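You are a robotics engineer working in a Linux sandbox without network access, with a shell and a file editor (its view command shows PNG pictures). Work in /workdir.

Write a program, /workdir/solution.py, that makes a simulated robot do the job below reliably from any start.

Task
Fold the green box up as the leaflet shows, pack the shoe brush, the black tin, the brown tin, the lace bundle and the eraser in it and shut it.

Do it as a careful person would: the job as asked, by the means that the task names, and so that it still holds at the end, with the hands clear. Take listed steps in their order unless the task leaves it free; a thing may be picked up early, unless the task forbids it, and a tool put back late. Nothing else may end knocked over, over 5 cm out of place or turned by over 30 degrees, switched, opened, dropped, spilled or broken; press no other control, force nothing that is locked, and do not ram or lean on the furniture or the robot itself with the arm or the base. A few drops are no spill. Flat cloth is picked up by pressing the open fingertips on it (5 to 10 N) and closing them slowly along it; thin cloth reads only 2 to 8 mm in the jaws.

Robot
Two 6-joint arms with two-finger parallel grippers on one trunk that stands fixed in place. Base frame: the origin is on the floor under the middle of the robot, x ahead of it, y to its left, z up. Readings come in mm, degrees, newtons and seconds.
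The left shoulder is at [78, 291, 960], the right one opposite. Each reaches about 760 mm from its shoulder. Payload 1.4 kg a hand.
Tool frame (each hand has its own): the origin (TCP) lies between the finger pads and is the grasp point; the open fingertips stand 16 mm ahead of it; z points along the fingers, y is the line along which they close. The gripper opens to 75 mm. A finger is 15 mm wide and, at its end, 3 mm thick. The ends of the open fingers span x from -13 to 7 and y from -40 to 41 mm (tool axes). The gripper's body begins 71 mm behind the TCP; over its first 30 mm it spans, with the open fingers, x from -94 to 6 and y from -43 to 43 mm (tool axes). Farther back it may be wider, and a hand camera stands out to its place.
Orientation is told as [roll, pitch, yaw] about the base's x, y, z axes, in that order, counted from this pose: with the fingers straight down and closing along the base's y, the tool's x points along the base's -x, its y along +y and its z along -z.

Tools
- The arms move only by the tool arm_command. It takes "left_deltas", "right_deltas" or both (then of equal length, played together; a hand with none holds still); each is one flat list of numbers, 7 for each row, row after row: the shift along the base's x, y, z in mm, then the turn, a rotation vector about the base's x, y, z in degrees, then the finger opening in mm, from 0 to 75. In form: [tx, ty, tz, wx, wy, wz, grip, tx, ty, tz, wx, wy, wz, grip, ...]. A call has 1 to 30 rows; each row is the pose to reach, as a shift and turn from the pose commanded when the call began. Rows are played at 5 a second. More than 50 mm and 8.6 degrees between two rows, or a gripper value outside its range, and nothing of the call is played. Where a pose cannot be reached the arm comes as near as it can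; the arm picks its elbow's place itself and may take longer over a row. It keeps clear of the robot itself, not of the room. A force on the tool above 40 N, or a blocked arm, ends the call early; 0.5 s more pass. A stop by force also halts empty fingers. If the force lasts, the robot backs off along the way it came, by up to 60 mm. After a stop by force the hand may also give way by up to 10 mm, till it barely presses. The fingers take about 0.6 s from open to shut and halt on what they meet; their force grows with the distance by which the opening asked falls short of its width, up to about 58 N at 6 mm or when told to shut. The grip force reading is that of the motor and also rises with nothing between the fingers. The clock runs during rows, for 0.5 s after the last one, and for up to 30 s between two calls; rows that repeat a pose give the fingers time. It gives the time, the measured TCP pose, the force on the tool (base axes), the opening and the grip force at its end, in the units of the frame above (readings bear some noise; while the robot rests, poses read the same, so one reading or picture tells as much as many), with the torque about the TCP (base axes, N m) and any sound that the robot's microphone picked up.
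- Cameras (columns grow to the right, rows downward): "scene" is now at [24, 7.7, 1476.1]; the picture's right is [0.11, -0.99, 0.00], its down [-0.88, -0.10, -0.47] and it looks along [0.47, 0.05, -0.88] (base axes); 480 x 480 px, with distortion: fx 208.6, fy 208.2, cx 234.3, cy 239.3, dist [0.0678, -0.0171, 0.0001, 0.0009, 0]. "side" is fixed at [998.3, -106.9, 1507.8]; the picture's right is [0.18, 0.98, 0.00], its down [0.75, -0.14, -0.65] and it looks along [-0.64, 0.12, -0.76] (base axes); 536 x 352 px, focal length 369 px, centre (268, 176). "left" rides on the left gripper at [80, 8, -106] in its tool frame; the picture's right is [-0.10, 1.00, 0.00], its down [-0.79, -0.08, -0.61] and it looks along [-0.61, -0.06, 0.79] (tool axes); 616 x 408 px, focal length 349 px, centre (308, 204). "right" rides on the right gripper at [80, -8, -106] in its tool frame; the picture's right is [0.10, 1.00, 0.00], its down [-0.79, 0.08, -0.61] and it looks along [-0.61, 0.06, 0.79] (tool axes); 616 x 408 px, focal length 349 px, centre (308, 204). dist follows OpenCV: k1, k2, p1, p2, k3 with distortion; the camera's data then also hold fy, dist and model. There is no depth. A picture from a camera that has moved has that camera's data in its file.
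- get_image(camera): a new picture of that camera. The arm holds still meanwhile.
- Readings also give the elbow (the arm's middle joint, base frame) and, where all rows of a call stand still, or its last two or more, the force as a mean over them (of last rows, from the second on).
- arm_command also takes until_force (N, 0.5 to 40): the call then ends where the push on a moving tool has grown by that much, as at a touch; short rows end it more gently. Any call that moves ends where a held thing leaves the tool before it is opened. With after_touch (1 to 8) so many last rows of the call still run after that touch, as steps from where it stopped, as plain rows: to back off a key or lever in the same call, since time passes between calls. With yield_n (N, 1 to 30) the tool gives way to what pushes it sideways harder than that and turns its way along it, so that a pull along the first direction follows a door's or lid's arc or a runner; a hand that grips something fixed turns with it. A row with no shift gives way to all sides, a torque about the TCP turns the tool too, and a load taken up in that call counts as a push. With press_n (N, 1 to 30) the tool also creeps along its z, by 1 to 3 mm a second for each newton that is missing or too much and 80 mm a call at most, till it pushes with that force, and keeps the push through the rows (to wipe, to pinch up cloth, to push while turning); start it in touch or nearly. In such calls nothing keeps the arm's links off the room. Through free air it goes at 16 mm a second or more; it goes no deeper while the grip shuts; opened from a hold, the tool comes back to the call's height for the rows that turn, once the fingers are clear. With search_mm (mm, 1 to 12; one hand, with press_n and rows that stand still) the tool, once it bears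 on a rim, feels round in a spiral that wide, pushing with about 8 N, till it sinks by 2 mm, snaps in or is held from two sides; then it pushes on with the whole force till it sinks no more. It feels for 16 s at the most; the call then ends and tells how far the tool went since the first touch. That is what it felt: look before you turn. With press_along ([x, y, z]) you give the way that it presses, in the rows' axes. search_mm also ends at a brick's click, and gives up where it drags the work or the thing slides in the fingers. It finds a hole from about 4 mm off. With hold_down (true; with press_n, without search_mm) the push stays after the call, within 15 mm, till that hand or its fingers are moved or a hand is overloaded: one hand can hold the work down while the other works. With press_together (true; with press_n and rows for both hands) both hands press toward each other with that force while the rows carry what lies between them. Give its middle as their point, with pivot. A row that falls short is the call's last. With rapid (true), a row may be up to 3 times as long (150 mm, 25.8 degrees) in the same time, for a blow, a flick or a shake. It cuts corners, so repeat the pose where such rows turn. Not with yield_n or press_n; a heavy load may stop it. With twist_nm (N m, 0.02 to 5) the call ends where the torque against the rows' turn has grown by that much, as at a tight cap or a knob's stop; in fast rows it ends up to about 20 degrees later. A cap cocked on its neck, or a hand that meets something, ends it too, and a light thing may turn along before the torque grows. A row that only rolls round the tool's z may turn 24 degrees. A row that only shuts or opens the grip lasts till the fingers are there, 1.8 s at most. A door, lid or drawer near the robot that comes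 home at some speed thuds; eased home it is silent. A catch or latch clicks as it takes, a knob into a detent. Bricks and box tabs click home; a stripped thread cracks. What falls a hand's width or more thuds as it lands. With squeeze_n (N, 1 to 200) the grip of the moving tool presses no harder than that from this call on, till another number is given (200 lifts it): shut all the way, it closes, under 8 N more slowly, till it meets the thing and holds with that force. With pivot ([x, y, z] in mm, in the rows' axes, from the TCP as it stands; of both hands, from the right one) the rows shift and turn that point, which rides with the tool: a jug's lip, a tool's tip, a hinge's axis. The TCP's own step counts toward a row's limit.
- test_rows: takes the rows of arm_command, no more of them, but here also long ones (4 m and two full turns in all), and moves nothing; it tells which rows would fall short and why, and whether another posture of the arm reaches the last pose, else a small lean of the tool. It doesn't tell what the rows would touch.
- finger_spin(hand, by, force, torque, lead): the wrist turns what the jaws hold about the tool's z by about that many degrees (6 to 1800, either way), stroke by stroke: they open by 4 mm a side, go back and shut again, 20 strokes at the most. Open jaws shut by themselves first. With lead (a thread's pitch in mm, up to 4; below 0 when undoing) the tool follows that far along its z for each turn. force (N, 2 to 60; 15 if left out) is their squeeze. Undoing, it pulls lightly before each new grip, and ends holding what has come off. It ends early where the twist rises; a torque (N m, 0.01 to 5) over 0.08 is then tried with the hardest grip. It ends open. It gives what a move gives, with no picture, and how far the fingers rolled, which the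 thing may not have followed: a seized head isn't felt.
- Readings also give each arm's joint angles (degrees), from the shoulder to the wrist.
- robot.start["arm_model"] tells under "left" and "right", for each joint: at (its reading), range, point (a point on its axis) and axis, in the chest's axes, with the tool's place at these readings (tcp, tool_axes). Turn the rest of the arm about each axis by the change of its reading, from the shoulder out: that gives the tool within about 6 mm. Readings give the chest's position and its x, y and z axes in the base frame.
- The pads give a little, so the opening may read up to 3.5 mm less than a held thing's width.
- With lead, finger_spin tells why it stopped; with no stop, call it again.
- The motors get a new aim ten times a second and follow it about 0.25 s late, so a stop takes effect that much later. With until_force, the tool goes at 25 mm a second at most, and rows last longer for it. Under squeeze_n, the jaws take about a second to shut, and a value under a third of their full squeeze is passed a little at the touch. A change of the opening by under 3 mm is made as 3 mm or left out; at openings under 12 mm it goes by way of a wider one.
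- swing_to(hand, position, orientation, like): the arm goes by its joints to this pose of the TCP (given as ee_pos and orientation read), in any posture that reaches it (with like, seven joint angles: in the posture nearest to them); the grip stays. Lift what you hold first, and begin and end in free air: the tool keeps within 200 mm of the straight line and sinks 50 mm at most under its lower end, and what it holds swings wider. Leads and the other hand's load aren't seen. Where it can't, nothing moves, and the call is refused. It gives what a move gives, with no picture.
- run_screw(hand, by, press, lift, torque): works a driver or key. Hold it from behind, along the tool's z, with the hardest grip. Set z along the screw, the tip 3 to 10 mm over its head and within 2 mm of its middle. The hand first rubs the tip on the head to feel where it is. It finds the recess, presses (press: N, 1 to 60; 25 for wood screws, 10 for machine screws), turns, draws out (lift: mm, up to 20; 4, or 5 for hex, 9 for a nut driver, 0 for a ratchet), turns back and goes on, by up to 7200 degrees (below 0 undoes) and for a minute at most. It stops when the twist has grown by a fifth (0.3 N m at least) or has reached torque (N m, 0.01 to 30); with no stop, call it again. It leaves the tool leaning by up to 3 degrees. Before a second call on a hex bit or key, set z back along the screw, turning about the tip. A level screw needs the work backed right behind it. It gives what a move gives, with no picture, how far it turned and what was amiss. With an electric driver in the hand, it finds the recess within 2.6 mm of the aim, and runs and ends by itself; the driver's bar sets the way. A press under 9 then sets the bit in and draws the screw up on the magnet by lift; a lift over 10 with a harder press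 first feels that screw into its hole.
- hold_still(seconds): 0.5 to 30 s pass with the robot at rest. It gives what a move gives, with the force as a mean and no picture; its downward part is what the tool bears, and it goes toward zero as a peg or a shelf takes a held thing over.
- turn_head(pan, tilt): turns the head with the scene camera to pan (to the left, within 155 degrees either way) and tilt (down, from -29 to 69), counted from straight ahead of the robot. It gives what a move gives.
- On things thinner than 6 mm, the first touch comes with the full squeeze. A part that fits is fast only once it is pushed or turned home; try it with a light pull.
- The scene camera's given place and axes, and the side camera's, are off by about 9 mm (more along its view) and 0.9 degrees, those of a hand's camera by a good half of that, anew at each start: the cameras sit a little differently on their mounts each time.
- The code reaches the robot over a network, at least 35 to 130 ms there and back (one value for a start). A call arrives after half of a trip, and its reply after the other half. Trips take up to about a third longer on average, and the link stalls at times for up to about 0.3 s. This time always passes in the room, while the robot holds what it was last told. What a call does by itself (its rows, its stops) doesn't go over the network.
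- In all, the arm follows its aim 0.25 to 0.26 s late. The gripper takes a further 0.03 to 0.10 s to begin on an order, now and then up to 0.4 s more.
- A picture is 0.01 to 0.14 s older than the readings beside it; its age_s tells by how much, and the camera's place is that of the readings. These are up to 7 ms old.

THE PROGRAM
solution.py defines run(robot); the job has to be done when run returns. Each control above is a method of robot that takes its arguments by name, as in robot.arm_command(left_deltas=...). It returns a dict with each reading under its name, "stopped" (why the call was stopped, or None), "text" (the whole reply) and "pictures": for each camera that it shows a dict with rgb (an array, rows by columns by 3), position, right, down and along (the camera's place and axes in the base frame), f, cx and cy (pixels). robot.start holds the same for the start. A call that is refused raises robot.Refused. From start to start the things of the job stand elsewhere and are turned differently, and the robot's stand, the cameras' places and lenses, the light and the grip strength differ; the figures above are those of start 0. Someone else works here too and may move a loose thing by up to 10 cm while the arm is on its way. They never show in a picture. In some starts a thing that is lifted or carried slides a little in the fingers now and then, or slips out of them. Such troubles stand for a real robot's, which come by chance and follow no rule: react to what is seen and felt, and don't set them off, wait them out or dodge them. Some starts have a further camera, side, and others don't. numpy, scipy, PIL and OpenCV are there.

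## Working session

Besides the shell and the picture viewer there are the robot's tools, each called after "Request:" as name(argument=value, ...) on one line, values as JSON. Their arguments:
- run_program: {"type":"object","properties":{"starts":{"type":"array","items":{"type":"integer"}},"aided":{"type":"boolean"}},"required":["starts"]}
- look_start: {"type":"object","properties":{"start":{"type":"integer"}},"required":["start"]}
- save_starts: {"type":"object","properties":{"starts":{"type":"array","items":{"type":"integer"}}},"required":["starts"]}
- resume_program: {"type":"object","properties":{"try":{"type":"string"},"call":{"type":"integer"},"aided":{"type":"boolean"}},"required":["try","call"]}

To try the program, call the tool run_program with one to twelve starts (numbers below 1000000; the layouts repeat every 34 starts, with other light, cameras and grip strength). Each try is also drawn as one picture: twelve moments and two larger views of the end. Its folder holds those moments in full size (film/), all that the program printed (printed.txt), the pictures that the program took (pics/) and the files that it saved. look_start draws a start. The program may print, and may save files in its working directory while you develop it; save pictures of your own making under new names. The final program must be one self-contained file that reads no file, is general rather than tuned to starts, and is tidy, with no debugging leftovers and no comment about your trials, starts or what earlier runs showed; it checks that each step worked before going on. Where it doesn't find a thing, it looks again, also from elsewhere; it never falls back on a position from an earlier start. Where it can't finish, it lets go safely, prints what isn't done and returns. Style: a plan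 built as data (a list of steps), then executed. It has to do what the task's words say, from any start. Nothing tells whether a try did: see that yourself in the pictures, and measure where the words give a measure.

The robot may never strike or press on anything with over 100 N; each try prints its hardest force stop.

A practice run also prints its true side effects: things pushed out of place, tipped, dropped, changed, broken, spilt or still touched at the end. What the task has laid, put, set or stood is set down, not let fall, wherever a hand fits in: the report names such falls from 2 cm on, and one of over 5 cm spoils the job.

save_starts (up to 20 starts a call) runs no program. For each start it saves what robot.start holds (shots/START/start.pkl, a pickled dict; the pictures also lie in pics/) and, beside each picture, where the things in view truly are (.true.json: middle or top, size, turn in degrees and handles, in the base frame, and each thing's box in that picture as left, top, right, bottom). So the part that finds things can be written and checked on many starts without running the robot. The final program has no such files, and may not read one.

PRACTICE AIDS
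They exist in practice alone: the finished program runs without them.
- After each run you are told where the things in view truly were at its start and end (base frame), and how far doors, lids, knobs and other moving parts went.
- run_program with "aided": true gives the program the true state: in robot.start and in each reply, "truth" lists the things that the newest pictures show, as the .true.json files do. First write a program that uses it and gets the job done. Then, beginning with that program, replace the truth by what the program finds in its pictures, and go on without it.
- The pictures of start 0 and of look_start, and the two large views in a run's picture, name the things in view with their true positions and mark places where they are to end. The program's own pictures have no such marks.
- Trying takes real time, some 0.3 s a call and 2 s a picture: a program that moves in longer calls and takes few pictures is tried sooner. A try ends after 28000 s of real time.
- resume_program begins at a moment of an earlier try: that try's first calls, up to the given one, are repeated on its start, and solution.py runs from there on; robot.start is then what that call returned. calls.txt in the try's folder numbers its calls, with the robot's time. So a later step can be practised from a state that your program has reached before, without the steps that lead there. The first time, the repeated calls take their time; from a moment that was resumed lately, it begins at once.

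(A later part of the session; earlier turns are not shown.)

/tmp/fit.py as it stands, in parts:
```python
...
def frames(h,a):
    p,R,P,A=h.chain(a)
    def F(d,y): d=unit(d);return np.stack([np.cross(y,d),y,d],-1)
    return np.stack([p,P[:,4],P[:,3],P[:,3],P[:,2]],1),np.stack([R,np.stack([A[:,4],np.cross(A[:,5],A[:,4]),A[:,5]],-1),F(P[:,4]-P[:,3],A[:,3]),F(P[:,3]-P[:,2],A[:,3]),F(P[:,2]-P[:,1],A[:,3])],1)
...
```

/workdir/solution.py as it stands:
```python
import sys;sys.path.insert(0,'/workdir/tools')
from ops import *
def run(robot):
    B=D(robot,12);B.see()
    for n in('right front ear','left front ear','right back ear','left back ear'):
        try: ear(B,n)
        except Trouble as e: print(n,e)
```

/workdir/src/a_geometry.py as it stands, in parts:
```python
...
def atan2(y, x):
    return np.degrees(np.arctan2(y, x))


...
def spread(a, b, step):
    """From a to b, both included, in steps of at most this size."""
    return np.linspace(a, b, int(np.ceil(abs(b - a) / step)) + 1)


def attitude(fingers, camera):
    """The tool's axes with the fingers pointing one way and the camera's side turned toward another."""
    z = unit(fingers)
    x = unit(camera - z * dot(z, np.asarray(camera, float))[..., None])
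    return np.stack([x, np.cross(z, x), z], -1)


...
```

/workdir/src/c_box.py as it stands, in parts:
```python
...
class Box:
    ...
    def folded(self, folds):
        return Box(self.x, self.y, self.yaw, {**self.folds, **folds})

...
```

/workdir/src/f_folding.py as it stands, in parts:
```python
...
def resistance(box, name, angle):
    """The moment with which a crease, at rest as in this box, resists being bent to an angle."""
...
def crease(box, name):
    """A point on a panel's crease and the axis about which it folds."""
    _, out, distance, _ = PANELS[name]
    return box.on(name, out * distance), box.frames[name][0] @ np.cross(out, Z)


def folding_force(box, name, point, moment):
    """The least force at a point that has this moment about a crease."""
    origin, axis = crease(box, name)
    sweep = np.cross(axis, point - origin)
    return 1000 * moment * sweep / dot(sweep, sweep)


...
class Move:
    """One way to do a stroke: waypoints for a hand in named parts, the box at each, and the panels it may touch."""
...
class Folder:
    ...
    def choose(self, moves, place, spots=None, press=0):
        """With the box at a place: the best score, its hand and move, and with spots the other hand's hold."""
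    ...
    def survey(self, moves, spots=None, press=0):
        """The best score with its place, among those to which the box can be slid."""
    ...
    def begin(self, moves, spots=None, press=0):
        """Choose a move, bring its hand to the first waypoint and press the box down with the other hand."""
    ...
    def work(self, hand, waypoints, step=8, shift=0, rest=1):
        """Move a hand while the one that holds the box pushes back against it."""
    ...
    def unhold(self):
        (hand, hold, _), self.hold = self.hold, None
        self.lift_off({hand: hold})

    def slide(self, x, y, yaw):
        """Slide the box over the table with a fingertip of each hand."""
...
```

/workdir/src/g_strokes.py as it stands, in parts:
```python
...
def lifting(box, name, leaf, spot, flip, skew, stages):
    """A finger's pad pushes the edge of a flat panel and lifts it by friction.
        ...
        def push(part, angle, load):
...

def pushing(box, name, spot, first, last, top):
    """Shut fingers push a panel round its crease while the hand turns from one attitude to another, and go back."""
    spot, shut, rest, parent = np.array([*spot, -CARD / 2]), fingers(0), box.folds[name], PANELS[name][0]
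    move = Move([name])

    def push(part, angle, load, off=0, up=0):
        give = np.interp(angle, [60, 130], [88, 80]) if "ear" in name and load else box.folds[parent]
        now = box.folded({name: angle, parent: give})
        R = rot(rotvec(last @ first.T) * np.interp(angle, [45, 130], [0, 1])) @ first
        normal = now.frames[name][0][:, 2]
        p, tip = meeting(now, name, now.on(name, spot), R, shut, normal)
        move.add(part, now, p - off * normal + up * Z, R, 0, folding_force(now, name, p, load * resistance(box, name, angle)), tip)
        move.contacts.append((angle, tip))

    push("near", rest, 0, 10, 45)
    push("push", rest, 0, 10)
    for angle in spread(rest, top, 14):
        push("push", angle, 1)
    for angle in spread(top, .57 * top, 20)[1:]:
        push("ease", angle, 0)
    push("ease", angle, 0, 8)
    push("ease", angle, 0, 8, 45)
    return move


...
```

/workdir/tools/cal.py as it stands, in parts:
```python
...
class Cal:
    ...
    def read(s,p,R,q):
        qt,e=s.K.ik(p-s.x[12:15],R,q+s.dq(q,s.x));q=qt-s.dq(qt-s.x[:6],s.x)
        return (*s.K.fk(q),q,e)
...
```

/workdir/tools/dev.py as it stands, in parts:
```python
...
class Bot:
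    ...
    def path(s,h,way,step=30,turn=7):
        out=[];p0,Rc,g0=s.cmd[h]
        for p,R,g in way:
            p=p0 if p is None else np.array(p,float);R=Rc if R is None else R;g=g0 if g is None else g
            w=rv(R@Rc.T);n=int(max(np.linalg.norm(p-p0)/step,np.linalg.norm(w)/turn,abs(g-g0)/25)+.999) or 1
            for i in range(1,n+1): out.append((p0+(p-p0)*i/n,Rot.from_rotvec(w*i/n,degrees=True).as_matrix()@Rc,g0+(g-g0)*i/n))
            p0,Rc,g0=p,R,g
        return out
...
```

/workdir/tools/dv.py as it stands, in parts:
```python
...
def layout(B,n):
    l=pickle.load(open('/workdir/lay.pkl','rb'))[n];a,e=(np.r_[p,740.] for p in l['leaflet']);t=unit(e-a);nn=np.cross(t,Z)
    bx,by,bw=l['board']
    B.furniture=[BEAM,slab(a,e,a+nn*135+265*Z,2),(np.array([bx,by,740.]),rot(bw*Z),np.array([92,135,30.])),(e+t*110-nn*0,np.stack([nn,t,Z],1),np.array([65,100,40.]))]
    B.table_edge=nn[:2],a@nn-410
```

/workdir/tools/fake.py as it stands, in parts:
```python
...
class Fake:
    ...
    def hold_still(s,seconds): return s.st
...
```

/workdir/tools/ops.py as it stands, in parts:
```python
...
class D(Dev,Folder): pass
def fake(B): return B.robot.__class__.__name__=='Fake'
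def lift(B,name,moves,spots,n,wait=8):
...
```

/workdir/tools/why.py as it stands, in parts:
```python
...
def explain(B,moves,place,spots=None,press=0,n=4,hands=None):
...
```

```bash
cd /workdir; cat tools/dv.py tools/ops.py tools/why.py tools/fake.py tools/sh.py tools/lay.py
```

```text
"""development shell: loads src/*, adds truth helpers and resume state"""
import sys,os,glob,pickle
sys.path.insert(0,'/workdir/tools')
for _f in sorted(glob.glob('/workdir/src/*.py')): exec(compile(open(_f).read(),_f,'exec'),globals())
np.set_printoptions(precision=1,suppress=True,linewidth=200)
TN={'left side':'left','right side':'right','front wall':'front','wall top':'top','inner wall':'inner','back wall':'back','left lid wing':'left wing','right lid wing':'right wing','lid tuck':'tuck','tuck flap':'tuck','tuck':'tuck'}
def oldcal(body,n):
    cal=pickle.load(open(f'/workdir/cal{n}.pkl','rb'))
    for h in body.hands:
        c=cal[h.name];sg=np.sign(dot(h.chain(h.angles(c.K.tcp,c.K.R))[3],c.K.ax))
        h.errors=np.r_[c.x[:6]*sg,c.x[12:15],c.x[6:12],c.x[15:]];h.let_be()
def key(r): return np.r_[r['left_ee_pos'],r['right_ee_pos'],r['time_s']]
class Dev(Body):
    def __init__(s,robot,n=None):
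        s.robot=robot;s.reply=robot.start;s.n=0
        if robot.start['time_s']>.01:
            F=glob.glob('/workdir/states/n_*.pkl');e=[abs(np.array(os.path.basename(f)[2:-4].split('_'),float)-key(s.reply)).sum() for f in F]
            s.__dict__.update(pickle.load(open(F[int(np.argmin(e))],'rb')));print('resumed',round(min(e),1))
            for h in s.hands: h.note(robot.start)
        else:
            Body.__init__(s,robot);(n in(0,12)) and oldcal(s,n);s.box=Box(0,0,45);s.truth(robot.start)
            layout(s,n)
    def save(s):
        d={k:v for k,v in s.__dict__.items() if k not in('robot','reply','n')}
        pickle.dump(d,open('/workdir/states/n_'+'_'.join(f'{x:.1f}' for x in key(s.reply))+'.pkl','wb'))
    def play(s,*a,**k):
        try: Body.play(s,*a,**k)
        finally:
            odd=[l for l in s.reply['text'].split('\n') if not l.startswith(('time_s','left_','right_','chest','head','left joints','right joints'))]
            odd=[l for l in odd if l]
            if odd: print('   !!',odd)
            s.save()
    def truth(s,r):
        t=r['truth'];t=t['things'] if isinstance(t,dict) else t;s.T={x['name']:x for x in t};b=s.box;f={}
        for n,x in s.T.items():
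            if n.startswith('green box ') and 'now' in x: f[TN.get(n[10:],n[10:])]=x['now']
        g=s.T.get('green box');s.tilt=g and (g.get('tilt'),g['centre'][2])
        s.box=Box(*g['centre'][:2],g['yaw'] if abs(wrap(g['yaw']-b.yaw))<100 else g['yaw']+180,{**b.folds,**f}) if g else b.folded(f);s.seen=f
    def see(s,tag='',cam='side',show=None):
        r=s.robot.get_image(camera=cam);s.truth(r);s.n+=1;b=s.box
        pickle.dump(dict(pic=r['pictures'][cam],cam=cam,tag=tag,truth=s.T,hands=s.hands,box=b,furniture=s.furniture),open(f'p{s.n:03d}.pkl','wb'));s.save()
        print(f'#{s.n}',tag,b.x,b.y,b.yaw,s.tilt,' '.join(f"{n}={v:.1f}" for n,v in s.seen.items() if (n in show if show else abs(v)>.5)))
    def say(s,h,tag='',tip=TIP):
        p,R=h.pose(h.target);a=h.actual();pm,Rm=h.pose(a);A=s.box.R
        t=(h.command-h.read-h.friction*h.heading)/SOFTNESS;Jf=np.array([h.torques(a,np.r_[e,np.cross(Rm@tip/1000,e)]) for e in np.eye(3)]).T;w=np.array([1,1,1,4,4,4.])
        F=np.linalg.lstsq(Jf*w[:,None],t*w,rcond=None)[0]
        print(tag,h.name[0],'at',(pm+Rm@tip-s.box.origin)@A,'err',(pm+Rm@tip-p-R@tip)@A,'rot',rotvec(Rm@R.T)@A,'push',F@A,'g',h.opening,end=' ')
def slab(o,a,b,t=6):
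    o,a,b=(np.array(v,float) for v in(o,a,b));e1=unit(a-o);v=b-o-e1*dot(b-o,e1);e2=unit(v)
    return (a+o+v)/2,np.stack([e1,e2,np.cross(e1,e2)],1),np.array([norm(a-o)/2,norm(v)/2,t])
def layout(B,n):
    l=pickle.load(open('/workdir/lay.pkl','rb'))[n];a,e=(np.r_[p,740.] for p in l['leaflet']);t=unit(e-a);nn=np.cross(t,Z)
    bx,by,bw=l['board']
    B.furniture=[BEAM,slab(a,e,a+nn*135+265*Z,2),(np.array([bx,by,740.]),rot(bw*Z),np.array([92,135,30.])),(e+t*110-nn*0,np.stack([nn,t,Z],1),np.array([65,100,40.]))]
    B.table_edge=nn[:2],a@nn-410
from why import *
class D(Dev,Folder): pass
def fake(B): return B.robot.__class__.__name__=='Fake'
def lift(B,name,moves,spots,n,wait=8):
    h,m=B.begin(moves,spots,18);shift=0
    for k in range(n):
        for part,step in(('meet',8),('lift',5),('ease',8)):
            part+=f' {k}';B.work(h,m.parts[part],step,shift)
            if part=='meet 0': shift=(h.at(0*Z)-m.parts[part][-1][0])*Z
            if part[0]=='l': B.robot.hold_still(seconds=wait if k==n-1 else 1.5);B.say(h,part,m.tips[part])
            if part[0]!='m': B.see(part,"side",None)
    B.work(h,m.parts['away'],12);B.unhold();B.see('end')
    if fake(B): B.box=m.boxes[-1]
def side(B,name):
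    s=PANELS[name][1][0]
    moves=[lifting(B.box,name,name,(s*154.4,v),f,sl,((19,10),(45,7.5),(155,5))) for v in(-70,-35,0,35,70) for f in(1,-1) for sl in(0,12,24)]
    lift(B,name,moves,[(-s*u,v,3) for u in(0,40) for v in(-60,-20,20,60)],3)
def ear(B,name,top=148):
    sp=[(u,v,3) for u in(-50,0,50) for v in((0,50,118,190) if 'front' in name else(0,-50,-118,-175))]
    h,m=B.begin(ear_moves(B.box,name),sp,14);W=m.parts['push']
    B.work(h,W[:5],8);B.say(h,'half',m.tips['push']);B.see('half',show=[name,PANELS[name][0]])
    B.work(h,W[5:],8);B.robot.hold_still(seconds=8);B.say(h,'top',m.tips['push']);B.see('top',show=[name,PANELS[name][0]])
    B.work(h,m.parts['ease'],10);B.unhold();B.see('end',show=[name,PANELS[name][0]])
from dv import *
def explain(B,moves,place,spots=None,press=0,n=4,hands=None):
    pl=np.array([place],float);rows=[]
    for m in moves:
        for h in hands or B.hands:
            p,R,g,w=m.elsewhere(pl);a=h.solve(p,R)[0];w=w[0]
            if h.room(a).min()<-130: continue
            aim=h.aim(a,h.torques(a,w));bl=h.balls(a,g);ba=h.balls(aim,g)
            c=dict(room=3*h.room(a).min(),raim=3*h.room(aim).min(),slack=3*h.slack(a,aim).min()+8,beam=gaps(bl,[BEAM]).min()-5,baim=gaps(ba,[BEAM]).min()+5,furn=gaps(bl,B.furniture[1:]).min()-5,fit=m.fit)
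            rows.append((min(c.values())-m.cost,h,m,c,bl,ba,p[0],w,a))
    for sc,h,m,c,bl,ba,p,w,a in sorted(rows,key=lambda r:-r[0])[:n]:
        J=np.minimum(a-h.low,h.high-a).min(0).argmin()+1
        print(h.name[0],m.note,round(sc),' '.join(f'{k}={v:.0f}' for k,v in c.items() if v<30),f'J{J}',end=' ')
        if spots is not None and sc>-10:
            f=w[:,:3]*[1,1,0];bx=[Box(*place,b.folds) for b in m.keys[4]]
            room,balls,spot,turn=B.holds(B.other(h),spots,-press*Z-.7*f[norm(f).argmax()],bx[::2])
            if not len(room): print('no holds');continue
            tw=75-100*abs(np.cross((p-bx[0].place(spot)[:,None])/1000,f)[...,2]+w[:,5]).max(1)
            d=[between(balls[:,k],t)-10 for k,t in enumerate((bl,ba,ba))];al=np.min([room,tw,*d],0);i=al.argmax()
            print('holds',len(room),spot[i][:2],'room',round(room[i]),'twist',round(tw[i]),'apart',[round(x[i]) for x in d],end='')
        print()
"""dry run of solution.py against an ideal robot: python3 tools/fake.py START"""
import sys,pickle,json,glob,os,time,numpy as np
from scipy.spatial.transform import Rotation as Rot
class Fake:
    class Refused(Exception): pass
    def __init__(s,n):
        s.start=pickle.load(open(f'/workdir/shots/{n}/start.pkl','rb'));T={}
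        for f in glob.glob(f'/workdir/shots/{n}/pics/*.true.json'):
            t=json.load(open(f));t=t['things'] if isinstance(t,dict) else t;T.update({x['name']:x for x in t})
        s.start['truth']=list(T.values());s.st=dict(s.start,text='',stopped=None);s.rows=0
    def arm_command(s,**k):
        s.st=dict(s.st)
        for h in('left','right'):
            if h+'_deltas' in k:
                d=np.array(k[h+'_deltas']).reshape(-1,7);assert len(d)<=30;s.rows+=len(d)
                assert np.linalg.norm(np.diff(np.r_[[[0,0,0]],d[:,:3]],axis=0),axis=1).max()<50
                s.st[h+'_ee_pos']=list(s.st[h+'_ee_pos']+d[-1,:3]);s.st[h+'_grip_width']=d[-1,6]
                s.st[h+'_orientation']=list((Rot.from_rotvec(d[-1,3:6],degrees=True)*Rot.from_euler('xyz',s.st[h+'_orientation'],degrees=True)).as_euler('xyz',degrees=True))
        s.st['time_s']=-1.;return s.st
    def get_image(s,camera): return dict(pictures={camera:s.start['pictures'][camera]},truth=s.start['truth'])
    def hold_still(s,seconds): return s.st
if __name__=='__main__':
    os.makedirs('/tmp/f',exist_ok=True);os.chdir('/tmp/f');g={'__name__':'sol'};exec(open('/workdir/solution.py').read(),g);g['Dev'].save=lambda s:0
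    r=Fake(int(sys.argv[1]));t=time.time();g['run'](r);print('rows',r.rows,'cpu',time.time()-t)
import sys,pickle,glob;sys.path.insert(0,'/workdir/tools')
from mont import *
run=sorted(glob.glob('/workdir/runs/%s*'%sys.argv[1]))[0];cols=int(sys.argv[2]);sc=float(sys.argv[3]);L=[];T=[]
crop=None
for a in sys.argv[4:]:
    if a[0]=='c': crop=tuple(map(int,a[1:].split(','))) if a[1:] else None;continue
    r=pickle.load(open(run+'/p%03d.pkl'%int(a),'rb'));im=Image.fromarray(r['pic']['rgb'])
    if r['cam'] in('left','right'): im=im.rotate(180)
    im=im.point(lambda v:int(255*(v/255)**0.8))
    L.append(im.crop(crop) if crop else im);T.append(a+' '+str(r['tag']))
mont(L,'/workdir/v/a.png',cols,sc,T)
import sys,json,glob,pickle;sys.path.insert(0,'/workdir/tools')
from geo import *
from mont import *
L=[];T=[];out={}
for s in range(34):
    Tr={}
    for f in glob.glob(f'shots/{s}/pics/*.true.json'): Tr.update({x['name']:x for x in json.load(open(f))['things']})
    c=load(f'shots/{s}/pics/000_side');k=4.
    xs=np.arange(900,-50,-k);ys=np.arange(750,-550,-k)
    G=np.stack([*np.meshgrid(xs,ys,indexing='ij'),np.full((len(xs),len(ys)),741.)],-1)
    q=proj(c,G).astype(np.float32);im=cv2.remap(c['rgb'],q[...,0],q[...,1],cv2.INTER_LINEAR)
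    P=lambda p:(int((750-p[1])/k),int((900-p[0])/k))
    f=im.astype(float)+1;b=Tr['green box'];ctr=np.array(b['centre'][:2])
    wood=(f[...,0]/f[...,2]>1.3)&(f[...,0]>f[...,1])&(f[...,0]/f[...,1]<1.5);lv=np.percentile(f[...,1][wood],70)
    white=((f.max(2)/f.min(2)<1.3)&(f[...,1]>lv*.95)).astype(np.uint8)
    dirn=np.array([.7,.7]) if s!=14 else np.array([1,0.])
    white&=((G[...,:2]-ctr)@dirn>120)
    white=cv2.morphologyEx(white,cv2.MORPH_OPEN,np.ones((2,2)))
    n,lab,st,_=cv2.connectedComponentsWithStats(white);m=lab==1+st[1:,4].argmax()
    pts=G[m][:,:2].astype(np.float32);h=cv2.approxPolyDP(cv2.convexHull(pts),7,True)[:,0]
    best=None
    for a,e in zip(h,np.roll(h,-1,0)):
        t=(e-a)/np.linalg.norm(e-a);nn=np.array([-t[1],t[0]]);nn*=np.sign(nn@(pts.mean(0)-a))
        if nn@dirn>.8 and (best is None or np.linalg.norm(e-a)>np.linalg.norm(best[1]-best[0])): best=(a,e) if a[1]<e[1] else (e,a)
    a,e=best;ln=np.linalg.norm(e-a);e=a+(e-a)/ln*max(400,ln)
    br=Tr['shoe brush'];y=np.radians(br['yaw']);A=np.array([[np.cos(y),-np.sin(y)],[np.sin(y),np.cos(y)]])
    bd=np.array(br['centre'][:2])+np.array([(-92,-135),(92,-135),(92,135),(-92,135)])@A.T
    im=(255*(im/255)**.7).astype(np.uint8);cv2.line(im,P(a),P(e),(255,0,0),1);cv2.polylines(im,[np.array([P(p) for p in bd])],True,(255,0,0),1)
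    t=(e-a)/np.linalg.norm(e-a);nn=np.array([t[1],-t[0]]);cv2.line(im,P(a-nn*415),P(e-nn*415),(0,0,255),1)
    out[s]=dict(box=(*ctr,b['yaw']),leaflet=(a,e),board=(*br['centre'][:2],br['yaw']))
    print(s,a.round(),e.round(),round(ln),round(np.degrees(np.arctan2(nn[1],nn[0]))),round(a@nn))
    L.append(Image.fromarray(im));T.append(str(s))
mont(L,'v/a.png',6,1,T);pickle.dump(out,open('lay.pkl','wb'))
```

```bash
cd /workdir; cat tools/cal.py tools/flat.py; ls runs | tail -5; ls runs/040_start12; ls start0/pics
```

```text
import numpy as np,cv2
from kin import *
from scipy.optimize import least_squares
M=lambda c:np.stack([c['right'],c['down'],c['along']],1)
def rvm(w): return Rot.from_rotvec(w,degrees=True).as_matrix()
def torque(K,q):
    p,R,P,A,F=K.chain(q)
    ms=[(1.5,1,(P[1]+P[2])/2),(1.0,2,(P[2]+P[3])/2),(.5,3,P[4]),(.4,4,P[5]),(.7,5,p+R@[-40,0,-100])]
    return np.array([sum(np.cross((c-P[j])/1000,[0,0,-9.8*m])@A[j] for m,k,c in ms if k>=j) for j in range(6)])
from scipy.ndimage import map_coordinates
RIM=np.array([(6.5,6,-2),(6.5,2.6,14.8),(6.5,1.8,16),(6.5,.2,16),(-5.5,0,16),(-24,0,-2.5)])
def tips(ims,cp,cR,c0,dbg=None):
    out=[]
    P=lambda X:(lambda d:d[...,:2]/d[...,2:]*c0['f']+[c0['cx']-.5,c0['cy']-.5])((X-cp)@cR)
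    f=[cv2.GaussianBlur(np.sqrt(i[90:260].astype(np.float32)),(0,0),.8) for i in ims]
    gx=np.array([cv2.Sobel(i,-1,1,0) for i in f]).sum(3);gy=np.array([cv2.Sobel(i,-1,0,1) for i in f]).sum(3)
    for sg in(-1,1):
        q=P((RIM+[0,37.5,0])*[1,sg,1])-[0,90];pts=[];ns=[]
        for a,b in zip(q[:-1],q[1:]):
            L=np.linalg.norm(b-a);n=np.array([a[1]-b[1],b[0]-a[0]])/L*sg;k=int(min(L,14))
            for t in(np.arange(k)+.5)/k: pts.append(a+(b-a)*t);ns.append(n)
        pts=np.array(pts);ns=np.array(ns)
        def score(D):
            u=D[:,None]+pts;at=lambda g:map_coordinates(g,[u[...,1],u[...,0]],order=1)
            return np.mean([np.clip(at(a)*ns[:,0]+at(b)*ns[:,1],-30,45) for a,b in zip(gx,gy)],0).mean(1)
        best=np.zeros(2)
        for r,st in((32,1),(1.2,.15)):
            D=best+np.stack(np.meshgrid(*[np.arange(-r,r+.01,st)]*2),-1).reshape(-1,2);sc=score(D);best=D[sc.argmax()]
        if dbg is not None: dbg.append((pts+best+[0,90],sc.max()))
        out.append(P(np.array([6.5,sg*38.5,16]))+best)
    return np.array(out)
FLEX=np.array([0,.05,.02,.3,.3,0]);LASH=np.array([0,0,0,.15,.15,.3])
class Cal:
    def __init__(s,K): s.K=K;s.x=np.zeros(27)
    def dq(s,q,x,t=None):
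        t=torque(s.K,q) if t is None else t
        return x[:6]+(FLEX+x[15:21])*t+(LASH+x[21:27])*np.tanh(t*10)
    def true(s,q,x=None,t=None):
        x=s.x if x is None else x
        p,R=s.K.fk(q+s.dq(q,x,t));return p+x[12:15],R
    def read(s,p,R,q):
        qt,e=s.K.ik(p-s.x[12:15],R,q+s.dq(q,s.x));q=qt-s.dq(qt-s.x[:6],s.x)
        return (*s.K.fk(q),q,e)
    def cam(s,pt,Rt,x=None):
        x=s.x if x is None else x
        return pt+Rt@(s.cp+x[6:9]),Rt@rvm(x[9:12])@s.cR
    def fit(s,D,ims,c0):
        K=s.K;Q=[K.ik(p,R,q)[0] for h,q,p,R,c,F in D];T=[torque(K,q) for q in Q]
        s.cp=np.mean([R.T@(c['position']-p) for h,q,p,R,c,F in D],0);s.cR=Rot.from_matrix([R.T@M(c) for h,q,p,R,c,F in D]).mean().as_matrix()
        tc=-s.cR.T@s.cp;s.dbg=[];tp=tips(ims,s.cp,s.cR,c0,s.dbg)
        def res(x,raw=False):
            out=[]
            for d,q,t in zip(D,Q,T):
                cp,cR=s.cam(*s.true(q,x,t),x);k=d[5]['cam']
                out.append(np.r_[cp+cR@tc-k['position']-M(k)@tc,rv(cR@M(k).T)*3])
            cp,cR=s.cam(np.zeros(3),np.eye(3),x);d=(np.array([[6.5,-38.5,16],[6.5,38.5,16]])-cp)@cR
            e=(d[:,:2]/d[:,2:]*c0['f']+[c0['cx']-.5,c0['cy']-.5]-tp).ravel()
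            if raw: return np.array(out),e
            return np.r_[np.ravel(out)/.8,e/.5,x[:6]/3,x[6:9]/4,x[9:12]/.5,x[12:15]/12,x[15:21]/[.01,.04,.04,.2,.2,.01],x[21:27]/.15]
        s.x=least_squares(res,s.x,loss='soft_l1',f_scale=2).x;return res(s.x,True)
import numpy as np,cv2
from geo import proj
from scipy.spatial.transform import Rotation as Rot
from scipy.ndimage import map_coordinates
from scipy.optimize import least_squares
half=[(0,-203.3),(40,-203.3),(41,-206.3),(72,-206.3),(73,-203.3),(95.5,-203.3),(98.3,-151.5),(101.5,-145),(104.5,-148),(143,-148),(152.3,-129),(152.3,-88),(154.4,-88),(154.4,88),(152.3,88),(152.3,129),(143,148),(104.5,148),(97,150),(106,152.5),(113,157),(124,169),(132,181.5),(141.7,200),(141.7,293.5),(97,310.5),(97,317.5),(92,317.5),(80,362),(0,362)]
def samples(step=4):
    P=[];N=[];I=[]
    for sg in(1,-1):
        for k,(a,b) in enumerate(zip(half[:-1],half[1:])):
            a=np.array(a,float)*[sg,1];b=np.array(b,float)*[sg,1];L=np.linalg.norm(b-a)
            if L<12: continue
            n=np.array([b[1]-a[1],a[0]-b[0]])/L*sg
            for t in np.arange(4,L-3,step): P.append(a+(b-a)*t/L);N.append(n);I.append(k)
    return np.array(P),np.array(N),np.array(I)
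CP=np.array([(s*101.5,v) for s in(1,-1) for v in range(-78,80,6)]+[(s*97,v) for s in(1,-1) for v in range(160,305,6)]+[(u,v) for v in(91.5,144.5,317.5) for u in range(-85,86,6)]+[(u,-91.5) for u in range(-30,31,6)],float)
CN=np.array([(1,0) if abs(p[0])>90 else (0,1) for p in CP],float)
def moved(c,x,ctr):
    R=Rot.from_rotvec(x[3:]/300).as_matrix();c=dict(c)
    c['position']=R@(c['position']-ctr)+ctr+x[:3]
    for k in('right','down','along'): c[k]=R@c[k]
    return c
def fit(c,ctr,yaw,rngs=(25,15,10,6,4,3,3),coarse=True,z=743.):
    a=np.radians(yaw);A=np.array([[np.cos(a),-np.sin(a)],[np.sin(a),np.cos(a)]])
    P,N,I=samples();W=lambda p:np.concatenate([p@A.T+ctr[:2],np.full(p.shape[:-1]+(1,),z)],-1)
    f=c['rgb'].astype(np.float32)+4;g=np.log(f[...,1]/f[...,0]);lum=np.log(f[...,1])
    ctr3=np.array([ctr[0],ctr[1],z]);sm=cv2.blur(f,(3,3))
    wood=((np.log(sm[...,0]/sm[...,2])>0.25)&(sm[...,0]>70)&(sm[...,0]>sm[...,1])).astype(float)
    grn=((np.log(sm[...,1]/sm[...,0])>0.2)&(sm[...,1]>40)&(sm[...,1]>sm[...,2])).astype(float)
    lim=np.array(g.shape[::-1])-2
    at=lambda im,q:map_coordinates(im,[q[...,1],q[...,0]],order=1)
    x=np.zeros(6)
    if coarse:
        U,V=np.meshgrid(np.arange(-230,230,2.),np.arange(-280,440,2.));G=W(np.stack([U,V],-1))
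        m=at(grn-wood,proj(c,G))*((G-c['position'])@c['along']>30)
        T=np.zeros(U.shape,np.float32);poly=np.array(half+[(-u,v) for u,v in half[::-1]])
        cv2.fillPoly(T,[np.int32((poly+[230,280])/2)],1);T=(2*T-1)[30:-30,30:-30]
        s=cv2.matchTemplate(m.astype(np.float32),T,cv2.TM_CCORR);j,i=np.unravel_index(s.argmax(),s.shape)
        x[:2]=-A@np.array([i-30,j-30])*2
    for rng in rngs:
        cc=moved(c,x,ctr3);t=np.linspace(-rng-3,rng+3,int(4*rng+13))
        q=proj(cc,W(P[:,None]+N[:,None]*t[:,None]))
        ok=((W(P)-cc['position'])@cc['along']>30)
        ins=((q>1)&(q<lim)).all(2)
        v=at(g,q);d=(v[:,:-12]-v[:,12:])*(at(wood,q)[:,12:]>.5)*(at(grn,q)[:,:-12]>.5)*ins[:,12:]*ins[:,:-12]
        d=cv2.blur(d,(7,1))*(d>0)
        k=d.argmax(1);i=np.arange(len(P));ok&=d[i,k]>0.2
        seg=v[i[:,None],k[:,None]+np.arange(13)];fr=np.clip((seg-seg[:,-1:])/(seg[:,:1]-seg[:,-1:]+1e-9),0,1).sum(1)-.5
        te=t[k]+fr*(t[1]-t[0])
        PP,NN,TE,II=P[ok],N[ok],te[ok],I[ok]
        if rng<=6:
            t=np.linspace(-8,8,33);T=np.stack([-CN[:,1],CN[:,0]],1)
            q=proj(cc,W(CP[:,None,None]+CN[:,None,None]*t[:,None,None]+T[:,None,None]*np.arange(-3,4.)[:,None]))
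            o=(at(grn,q).min((1,2))>.9)&((W(CP)-cc['position'])@cc['along']>30)
            v=cv2.GaussianBlur(at(lum,q).mean(2),(9,1),2.5,sigmaY=.01);d=(v[:,:-16]+v[:,16:])/2-v[:,8:-8];k=d[:,1:-1].argmax(1)+1;i=np.arange(len(CP))
            o&=d[i,k]>.03;tc=t[8+k]+.25*(d[i,k+1]-d[i,k-1])/np.maximum(2*d[i,k]-d[i,k+1]-d[i,k-1],1e-3)
            PP,NN,TE,II=np.r_[PP,CP[o]],np.r_[NN,CN[o]],np.r_[TE,tc[o]],np.r_[II,100+np.round(abs(CP[o]*CN[o]).sum(1))]
        if len(PP)<30: return None
        e=proj(cc,W(PP+NN*TE[:,None]));T=np.stack([-NN[:,1],NN[:,0]],1)
        tt=(proj(cc,W(PP+T))-proj(cc,W(PP)));n=np.stack([tt[:,1],-tt[:,0]],1);n/=np.linalg.norm(n,axis=1)[:,None]
        r=least_squares(lambda x:np.r_[((proj(moved(c,x,ctr3),W(PP))-e)*n).sum(1),x/30],x,loss='soft_l1',f_scale=rng/6);x=r.x
    return dict(cam=moved(c,x,ctr3),n=len(PP),med=np.median(abs(r.fun[:-6])),x=x,P=W(PP),e=e,nn=n,te=TE,I=II,sd=np.sqrt(np.diag(np.linalg.inv(r.jac.T@r.jac)))*.5)
036_start12
037_start12
038_start12
039_start12
040_start12
calls.txt
film
film.png
p001.pkl
p002.pkl
p003.pkl
p004.pkl
p005.pkl
p006.pkl
p007.pkl
p008.pkl
p009.pkl
p010.pkl
pics
printed.txt
solution.py
000_left.json
000_left.png
000_right.json
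000_right.png
000_scene.json
000_scene.png
000_side.json
000_side.png
```

View /workdir/start0/pics/000_scene.png

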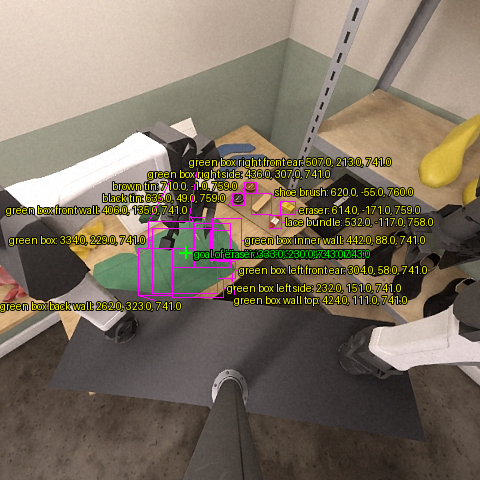

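View /workdir/start0/pics/000_side.png

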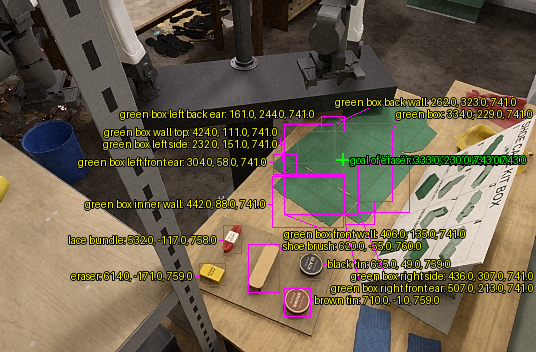

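```bash
cd /workdir; python3 - <<'E'
s=open('src/g_strokes.py').read()
i=s.index('def pushing(')
open('tools/old_push.txt','w').write(s[i:])
s=s[:i]+'''def pinching(box, name, spot, heading, flip, top, steady=(), lever=0.):
    """The fingers pinch a panel at a spot, pointing along a heading in its plane, and turn it about its crease.

    Meanwhile the other creases stand as in `steady`; `lever` is the share of the moment that comes from a push.
    """
    heading, spot = np.array([cos(heading), sin(heading), 0]), np.array([*spot, 0])
    relative = attitude(heading, flip * np.cross(Z, heading))
    move = Move([name], 0, (spot[:2], heading[:2], flip))

    def add(part, now, grip, load=0., back=0):
        p, moment = now.on(name, spot - back * heading), load * resistance(box, name, now.folds[name])
        move.add(part, now, p, now.frames[name][0] @ relative, grip, folding_force(now, name, p, lever * moment), 8 * Z,
                 (1 - lever) * moment * crease(now, name)[1])

    add("near", box, 30, back=45)
    add("meet", box, 30)
    add("shut", box, 0)
    for angle in spread(box.folds[name], top, 8):
        add("fold", box.folded({**dict(steady), name: angle}), 0, 1)
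    rest = .595 * top
    for angle in spread(top, rest, 10)[1:]:
        add("ease", box.folded({**dict(steady), name: angle}), 0, .8 * (angle - rest) / (top - rest))
    add("open", move.boxes[-1], 20)
    add("away", move.boxes[-1], 20, back=45)
    return move


def ear_moves(box, name):
    side, out = PANELS[name][:2]
    s, e = PANELS[side][1][0], out[1]
    return [pinching(box, name, (s * 142, e * 124), atan2(e * sin(slant), -s * cos(slant)), flip, 146, {side: 85})
            for slant in (0, -12, 12, -25, 25) for flip in (1, -1)]
'''
open('src/g_strokes.py','w').write(s)
s=open('tools/ops.py').read()
i=s.index('def ear(')
s=s[:i]+'''def pinch(B,name,moves,sp,press,wait=8):
    h,m=B.begin(moves,sp,press);sh=[name,PANELS[name][0]]
    B.work(h,m.parts['meet'],12);B.work(h,m.parts['shut'],rest=4);B.say(h,'shut',8*Z);B.see('shut',show=sh);W=m.parts['fold']
    B.work(h,W[:8],8);B.say(h,'half',8*Z);B.see('half',show=sh)
    B.work(h,W[8:],8);B.robot.hold_still(seconds=wait);B.say(h,'top',8*Z);B.see('top',show=sh)
    B.work(h,m.parts['ease'],10);B.work(h,m.parts['open'],rest=3);B.work(h,m.parts['away'],12);B.unhold();B.see('end',show=sh)
    if fake(B): B.box=m.boxes[-1]
def earspots(name): return [(u,v,3) for u in(-50,0,50) for v in((0,50,118,190) if 'front' in name else(0,-50,-118,-175))]
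def ear(B,name): pinch(B,name,ear_moves(B.box,name),earspots(name),14)
'''
open('tools/ops.py','w').write(s)
E
cat > /tmp/m.py <<'E'
import sys;sys.path.insert(0,'/workdir/tools')
from ops import *
from fake import Fake
import time
Dev.save=lambda s:0
B=D(Fake(12),12);B.box=Box(347,110,62,dict(left=82,right=82))
for n in('right front ear','left front ear','right back ear','left back ear'):
    t=time.time();M=ear_moves(B.box,n);print(n);explain(B,M,(347,110,62),earspots(n),14,3);r=B.choose(M,(347,110,62),earspots(n),14);print('  ->',r[0],r[3],time.time()-t)
E
python3 /tmp/m.py
```

```text
right front ear
l (array([ 142., -124.]), array([-1., -0.]), -1) -102 room=-102 raim=-100 fit=28 J6 
l (array([ 142., -124.]), array([-1. , -0.2]), -1) -114 room=-114 raim=-113 fit=21 J6 
l (array([ 142., -124.]), array([-0.9, -0.4]), -1) -129 room=-129 raim=-127 furn=19 fit=14 J6 
  -> 0 None 0.23349308967590332
left front ear
r (array([-142., -124.]), array([ 1., -0.]), 1) 27 fit=27 J4 holds 1332 [ 50. 118.] room 28 twist 66 apart [65, 71, 62]
r (array([-142., -124.]), array([ 1. , -0.2]), 1) 22 fit=22 J6 holds 1332 [ 50. 118.] room 29 twist 66 apart [53, 61, 51]
r (array([-142., -124.]), array([ 0.9, -0.4]), 1) 12 fit=12 J6 holds 1332 [ 0. 50.] room 29 twist 66 apart [33, 34, 36]
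  -> 27.41900280749247 (array([ 50., 118.,   3.]), np.int64(254)) 2.646745204925537
right back ear
l (array([142., 124.]), array([-0.9,  0.4]), -1) 0 room=14 raim=11 furn=28 fit=0 J6 holds 1319 [-50. -50.] room 30 twist 66 apart [40, 45, 44]
l (array([142., 124.]), array([-1. ,  0.2]), -1) -7 room=-5 raim=-7 fit=0 J6 holds 1319 [-50. -50.] room 30 twist 66 apart [32, 32, 31]
l (array([142., 124.]), array([-1.,  0.]), -1) -26 room=-23 raim=-26 beam=19 fit=4 J6 
  -> 0 None 1.1326675415039062
left back ear
l (array([-142.,  124.]), array([1., 0.]), 1) -17 room=24 raim=25 beam=-17 baim=-5 fit=2 J6 
l (array([-142.,  124.]), array([ 1. , -0.2]), 1) -22 room=4 raim=5 beam=-22 baim=-12 fit=13 J6 
l (array([-142.,  124.]), array([ 0.9, -0.4]), 1) -22 room=-20 raim=-19 beam=-22 baim=-12 fit=22 J6 
  -> 0 None 0.24765253067016602
```

```bash
cd /workdir; python3 - <<'E'
s=open('src/g_strokes.py').read()
i=s.index('def ear_moves(')
s=s[:i]+'''def ear_moves(box, name):
    """Where the wrist cannot roll all the way, an ear is folded in two strokes."""
    side, out = PANELS[name][:2]
    s, e = PANELS[side][1][0], out[1]
    return [pinching(box, name, (s * 143, e * 132), atan2(e * sin(slant), -s * cos(slant)), flip, top, {side: 86})
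            for slant in (0, -15, 15) for flip in (1, -1) for top in (146, 120, 95) if top > box.folds[name] / .595 + 20]
'''
s=s.replace("move = Move([name], 0, (spot[:2], heading[:2], flip))","move = Move([name], (150 - top) / 5, (spot[:2], heading[:2], flip, top))")
open('src/g_strokes.py','w').write(s)
E
python3 /tmp/m.py
cat > solution.py <<'E'
import sys;sys.path.insert(0,'/workdir/tools')
from ops import *
def run(robot):
    B=D(robot,12);layout(B,12);B.see()
    for n in('right front ear','left front ear','right back ear'):
        for k in range(2):
            try:
                if B.box.folds[n]<80: ear(B,n)
            except Trouble as e: print(n,e);return
E
```

```text
right front ear
l (array([ 143., -132.]), array([-1. , -0.3]), -1, 95) 36  J6 holds 761 [-50.  50.] room 30 twist 66 apart [33, 40, 39]
l (array([ 143., -132.]), array([-1., -0.]), -1, 95) 17 room=29 raim=28 J4 holds 761 [-50.  50.] room 30 twist 66 apart [31, 51, 50]
l (array([ 143., -132.]), array([-1., -0.]), -1, 120) -12 room=-6 raim=-5 J6 
  -> 18.522064218823854 (array([-50.,  50.,   3.]), np.int64(56)) 1.223755121231079
left front ear
r (array([-143., -132.]), array([ 1. , -0.3]), 1, 120) 63  J4 holds 1328 [ 50. 118.] room 29 twist 67 apart [56, 64, 53]
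r (array([-143., -132.]), array([ 1. , -0.3]), 1, 95) 58  J4 holds 1356 [50. 50.] room 29 twist 66 apart [29, 45, 34]
r (array([-143., -132.]), array([ 1., -0.]), 1, 120) 49  J4 holds 1328 [ 50. 118.] room 29 twist 67 apart [38, 43, 34]
  -> 28.401735835568644 (array([ 50., 118.,   3.]), np.int64(124)) 2.539604902267456
right back ear
l (array([143., 132.]), array([-1.,  0.]), -1, 120) 5 beam=11 baim=27 fit=29 J6 holds 1317 [-50. -50.] room 30 twist 67 apart [52, 37, 37]
l (array([143., 132.]), array([-1.,  0.]), -1, 95) 1 beam=12 baim=28 J3 holds 1325 [-50. -50.] room 30 twist 66 apart [74, 48, 49]
l (array([143., 132.]), array([-1. ,  0.3]), -1, 120) -3 fit=3 J6 holds 1317 [-50. -50.] room 30 twist 67 apart [49, 40, 40]
  -> 3.3726964757816273 (array([-50., -50.,   3.]), np.int64(31)) 1.7577879428863525
left back ear
l (array([-143.,  132.]), array([1., 0.]), 1, 146) -18 room=17 raim=19 beam=-17 baim=-6 fit=16 J6 
l (array([-143.,  132.]), array([ 1. , -0.3]), 1, 146) -23 room=-8 raim=-7 beam=-22 baim=-12 fit=29 J6 
l (array([-143.,  132.]), array([1., 0.]), 1, 120) -23 beam=-17 baim=-6 fit=29 J6 
  -> 0 None 0.39666318893432617
```

Request:
resume_program(try="039_start12", call=74, aided=true)

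```text
start 12: the program ran to its end; ended at 387 s after 89 calls; force stops 0; side effects: none; picture: runs/041_start12/film.png
truly, at the start (base frame, mm): green box middle [339.0, 81.0, 741.0], turned 39.0 degrees; shoe brush middle [586.0, -159.0, 760.0], turned -49.0 degrees; green box inside top [338.0, 82.0, 743.0], turned 39.0 degrees; black tin middle [628.0, -63.0, 759.0], turned -49.0 degrees; brown tin middle [687.0, -131.0, 759.0], turned -49.0 degrees; lace bundle middle [484.0, -194.0, 758.0], turned -49.0 degrees; eraser middle [548.0, -268.0, 759.0], turned -49.0 degrees; green box left side middle [239.0, 0.0, 741.0], turned to 0.0 degrees (shut 90.0, open 0.0); green box back wall middle [264.0, 173.0, 741.0], turned to -0.0 degrees (shut 90.0, open 0.0); green box left back ear middle [165.0, 92.0, 741.0], turned to 0.0 degrees (shut 90.0, open 0.0); green box left front ear middle [313.0, -91.0, 741.0], turned to -0.0 degrees (shut 90.0, open 0.0); green box front wall middle [413.0, -11.0, 741.0], turned to -0.0 degrees (shut 90.0, open 0.0); green box right side middle [438.0, 161.0, 741.0], turned to 0.0 degrees (shut 90.0, open 0.0); green box right back ear middle [364.0, 253.0, 741.0], turned to 0.0 degrees (shut 90.0, open 0.0); green box lid middle [193.0, 261.0, 741.0], turned to 0.0 degrees (shut 90.0, open 0.0); green box wall top middle [432.0, -34.0, 741.0], turned to -0.0 degrees (shut 90.0, open 0.0)
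truly, at the end (base frame, mm): green box middle [346.0, 111.0, 742.0], turned 62.0 degrees; shoe brush middle [586.0, -159.0, 760.0], turned -49.0 degrees; green box inside top [345.0, 112.0, 743.0], turned 62.0 degrees; black tin middle [628.0, -63.0, 759.0], turned -49.0 degrees; brown tin middle [687.0, -131.0, 759.0], turned -49.0 degrees; lace bundle middle [484.0, -194.0, 758.0], turned -49.0 degrees; eraser middle [548.0, -268.0, 759.0], turned -49.0 degrees; green box right back ear middle [301.0, 220.0, 772.0], turned to 86.3 degrees (shut 90.0, open 0.0); green box inner wall middle [503.0, 28.0, 742.0], turned to 0.5 degrees (shut 90.0, open 0.0); green box wall top middle [477.0, 42.0, 742.0], turned to -0.1 degrees (shut 90.0, open 0.0); green box left front ear middle [390.0, 1.0, 773.0], turned to 86.3 degrees (shut 90.0, open 0.0); green box front wall middle [451.0, 56.0, 742.0], turned to -0.5 degrees (shut 90.0, open 0.0); green box back wall middle [241.0, 166.0, 742.0], turned to -0.0 degrees (shut 90.0, open 0.0); green box right side middle [395.0, 204.0, 768.0], turned to 82.9 degrees (shut 90.0, open 0.0); green box right front ear middle [461.0, 136.0, 772.0], turned to 86.6 degrees (shut 90.0, open 0.0); green box right lid wing middle [193.0, 324.0, 742.0], turned to 0.1 degrees (shut 90.0, open 0.0)
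truly, parts that move: green box left side turns from 90 (shut) to 0 (open) degrees: 0 at the start, 0 to 86 on the way, 81.5 at the end; green box back wall turns from 90 (shut) to 0 (open) degrees: -0 at the start, -1.3 to 0.2 on the way, -0 at the end; green box left back ear turns from 90 (shut) to 0 (open) degrees: 0 at the start, -1.3 to 0 on the way, -1.2 at the end; green box left front ear turns from 90 (shut) to 0 (open) degrees: -0 at the start, -1.6 to 145.6 on the way, 86.3 at the end; green box front wall turns from 90 (shut) to 0 (open) degrees: -0 at the start, -1.7 to 0.1 on the way, -0.5 at the end; green box right side turns from 90 (shut) to 0 (open) degrees: 0 at the start, 0 to 87.3 on the way, 82.9 at the end; green box right back ear turns from 90 (shut) to 0 (open) degrees: 0 at the start, -1.1 to 145.6 on the way, 86.3 at the end; green box lid turns from 90 (shut) to 0 (open) degrees: 0 at the start, -0.1 to 0.2 on the way, 0.1 at the end
] g 2.0 #6 shut 347.0 110.0 62.0 (0, 741.0) right front ear=55.0 right=82.9
half l at [ 65.  -75.   42.2] err [ 2.3 -0.7 -3.6] rot [-0.4 -0.7 -0.2] push [-0.3  0.6  1.7] g 2.0 #7 half 346.0 110.0 62.0 (0, 741.0) right front ear=108.3 right=86.9
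top l at [ 82.1 -53.6  41.2] err [ 1.8 -1.2 -3.5] rot [-0.3 -0.8 -0. ] push [-0.4  0.4  1.7] g 2.0 #8 top 346.0 111.0 62.0 (0, 741.0) right front ear=146.1 right=87.1
#9 end 346.0 111.0 62.0 (0, 741.0) right front ear=86.7 right=82.7
   plan 28.6 right (array([-143., -132.]), array([ 1. , -0.3]), 1, 146) (array([-50.,  50.,   3.]), np.int64(272))
shut r at [-108.6 -131.5   40.8] err [ 0.2  0.5 -1.5] rot [0.3 0.1 0. ] push [-0.3 -0.1  0.7] g 2.0 #10 shut 346.0 111.0 62.0 (0, 741.0) left front ear=-1.6 left=80.9
half r at [ -69.2 -113.    44.4] err [ 0.2  1.5 -1. ] rot [0.3 0.2 0.3] push [-0.  -0.2  0.3] g 2.0 #11 half 346.0 111.0 62.0 (0, 741.0) left front ear=52.6 left=86.0
top r at [-79.2 -52.2  44.5] err [ 0.6 -0.7 -0.2] rot [ 0.1 -0.4  0.2] push [-0.2  0.1  0.2] g 2.0 #12 top 346.0 111.0 62.0 (0, 741.0) left front ear=145.6 left=85.6
#13 end 346.0 111.0 62.0 (0, 741.0) left front ear=86.3 left=81.5
   plan 2.7 left (array([143., 132.]), array([-1.,  0.]), -1, 120) (array([ -50., -175.,    3.]), np.int64(188))
shut l at [106.9 134.4  40. ] err [-0.6  2.4 -2.5] rot [ 0.7 -0.1  0.1] push [ 0.  -0.4  3.1] g 2.0 #14 shut 346.0 111.0 62.0 (0, 742.0) right back ear=-1.1 right=82.6
half l at [ 68.1 116.9  43.8] err [-1.7  1.8 -1.5] rot [0.1 0.1 0.1] push [0.6 0.1 2.3] g 2.0 #15 half 346.0 111.0 62.0 (0, 743.0) right back ear=51.3 right=86.2
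top l at [64.7 65.1 44.5] err [-1.6 -0.9 -1.1] rot [-0.6  0.2 -0.2] push [0.9 1.  2.3] g 2.0 #16 top 346.0 111.0 62.0 (0, 743.0) right back ear=119.1 right=86.2
#17 end 346.0 111.0 62.0 (0, 742.0) right back ear=70.0 right=82.9
   plan 13.2 left (array([143., 132.]), array([-1.,  0.]), 1, 146) (array([ -50., -175.,    3.]), np.int64(188))
shut l at [ 64.  103.2  44.5] err [-1.6  0.2 -3.3] rot [-0.3  0.7 -0.2] push [0.1 1.3 5.5] g 2.0 #18 shut 346.0 111.0 62.0 (0, 742.0) right back ear=69.4 right=82.8
half l at [67.6 62.8 45. ] err [-0.1 -1.1 -0.5] rot [0.2 0.2 0.3] push [0.1 0.1 0.3] g 2.0 #19 half 346.0 111.0 62.0 (1, 744.0) right back ear=122.7 right=86.3
top l at [80.1 50.6 43.4] err [ 0.2 -0.9 -1.2] rot [ 0.2 -0.1  0.2] push [-0.2  0.1  0.9] g 2.0 #20 top 346.0 111.0 62.0 (1, 743.0) right back ear=145.6 right=86.3
#21 end 346.0 111.0 62.0 (0, 742.0) right back ear=86.3 right=82.9
```

```bash
cd /workdir; cat >> tools/ops.py <<'E'
FRONTSPOTS=[(u,v,3) for u in(-60,-20,20,60) for v in(-40,0,40)]
def front_moves(box,stages=((22,6),(50,4.5),(88,3))): return [lifting(box,'front','inner',(u,v),f,sl,stages) for u,v in((-85,-203.3),(-25,-203.3),(25,-203.3),(85,-203.3)) for f in(1,-1) for sl in(0,12)]
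E
cat > /tmp/m.py <<'E'
import sys;sys.path.insert(0,'/workdir/tools')
from ops import *
from fake import Fake
import time
Dev.save=lambda s:0
B=D(Fake(12),12);B.box=Box(346,111,62,{'left':82,'right':82,'left front ear':86,'right front ear':86,'right back ear':86})
t=time.time();M=front_moves(B.box);explain(B,M,(346,111,62),FRONTSPOTS,14,5);r=B.choose(M,(346,111,62),FRONTSPOTS,14);print('  ->',r[0],r[3],time.time()-t)
print(B.survey(M,FRONTSPOTS,14),time.time()-t)
E
python3 /tmp/m.py; tail -3 runs/041_start12/calls.txt | cut -c1-100
```

```text
r (array([ -85. , -203.3]), 1, 12) -89 room=-81 raim=-84 furn=3 J6 
r (array([ -25. , -203.3]), 1, 12) -98 room=-90 raim=-93 furn=15 J6 
r (array([ -85. , -203.3]), 1, 0) -125 room=-122 raim=-125 furn=10 J6 
r (array([ -25. , -203.3]), 1, 0) -133 room=-130 raim=-133 furn=25 J6 
l (array([ -85. , -203.3]), 1, 0) -297 room=-297 raim=-297 J2 
  -> 0 None 0.42250490188598633
(np.float64(26.22028972905213), array([346, 126,  47])) 2.0439178943634033
161 384.5 s arm_command
162 386.9 s arm_command
163 387.0 s get_image
```

```bash
cd /workdir; cat >> tools/ops.py <<'E'
def goto(B,make,spots,press,need=15):
    b=B.box;M=make(b);sc=B.choose(M,(b.x,b.y,b.yaw),spots,press)[0]
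    if sc<need:
        s2,pl=B.survey(M,spots,press);print('  survey',round(sc),'->',round(s2),pl)
        if s2>sc+3: B.slide(*pl);B.box0=B.box;(fake(B) or B.see('slid',show=[]))
E
cat > solution.py <<'E'
import sys;sys.path.insert(0,'/workdir/tools')
from ops import *
def run(robot):
    B=D(robot,12);layout(B,12);B.see()
    goto(B,front_moves,FRONTSPOTS,14)
    lift(B,'front',front_moves(B.box),FRONTSPOTS,3)
E
sed -i 's/^   *print("   lag".*//' src/f_folding.py; sed -i '/^$/N;/^\n$/N;/^\n\n$/D' src/f_folding.py; tail -12 src/f_folding.py
```

```text
        drags = {hand: 5 * unit(boxes[-1].place(hold[0]) - boxes[-2].place(hold[0])) for hand, hold in holds.items()}
        self.move({hand: [pressing(b, hold, -10 * Z + 5 * unit(b.place(hold[0]) - a.place(hold[0])))
                          for a, b in zip(boxes, boxes[1:])] for hand, hold in holds.items()}, step=12, rest=2)
        self.box = boxes[-1]
        for _ in range(4):
            lags = {hand: (self.box.place(spot) - hand.at(PRESS_TIPS[turn])) * [1, 1, 0] for hand, (spot, turn) in holds.items()}

            if max(map(norm, lags.values())) < 4:
                break
            drags = {hand: drags[hand] + unit(lag) * min(.2 * norm(lag), 2) for hand, lag in lags.items()}
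            self.move({hand: [pressing(self.box, hold, drags[hand] - 10 * Z)] for hand, hold in holds.items()}, rest=2)
        self.lift_off(holds)
```

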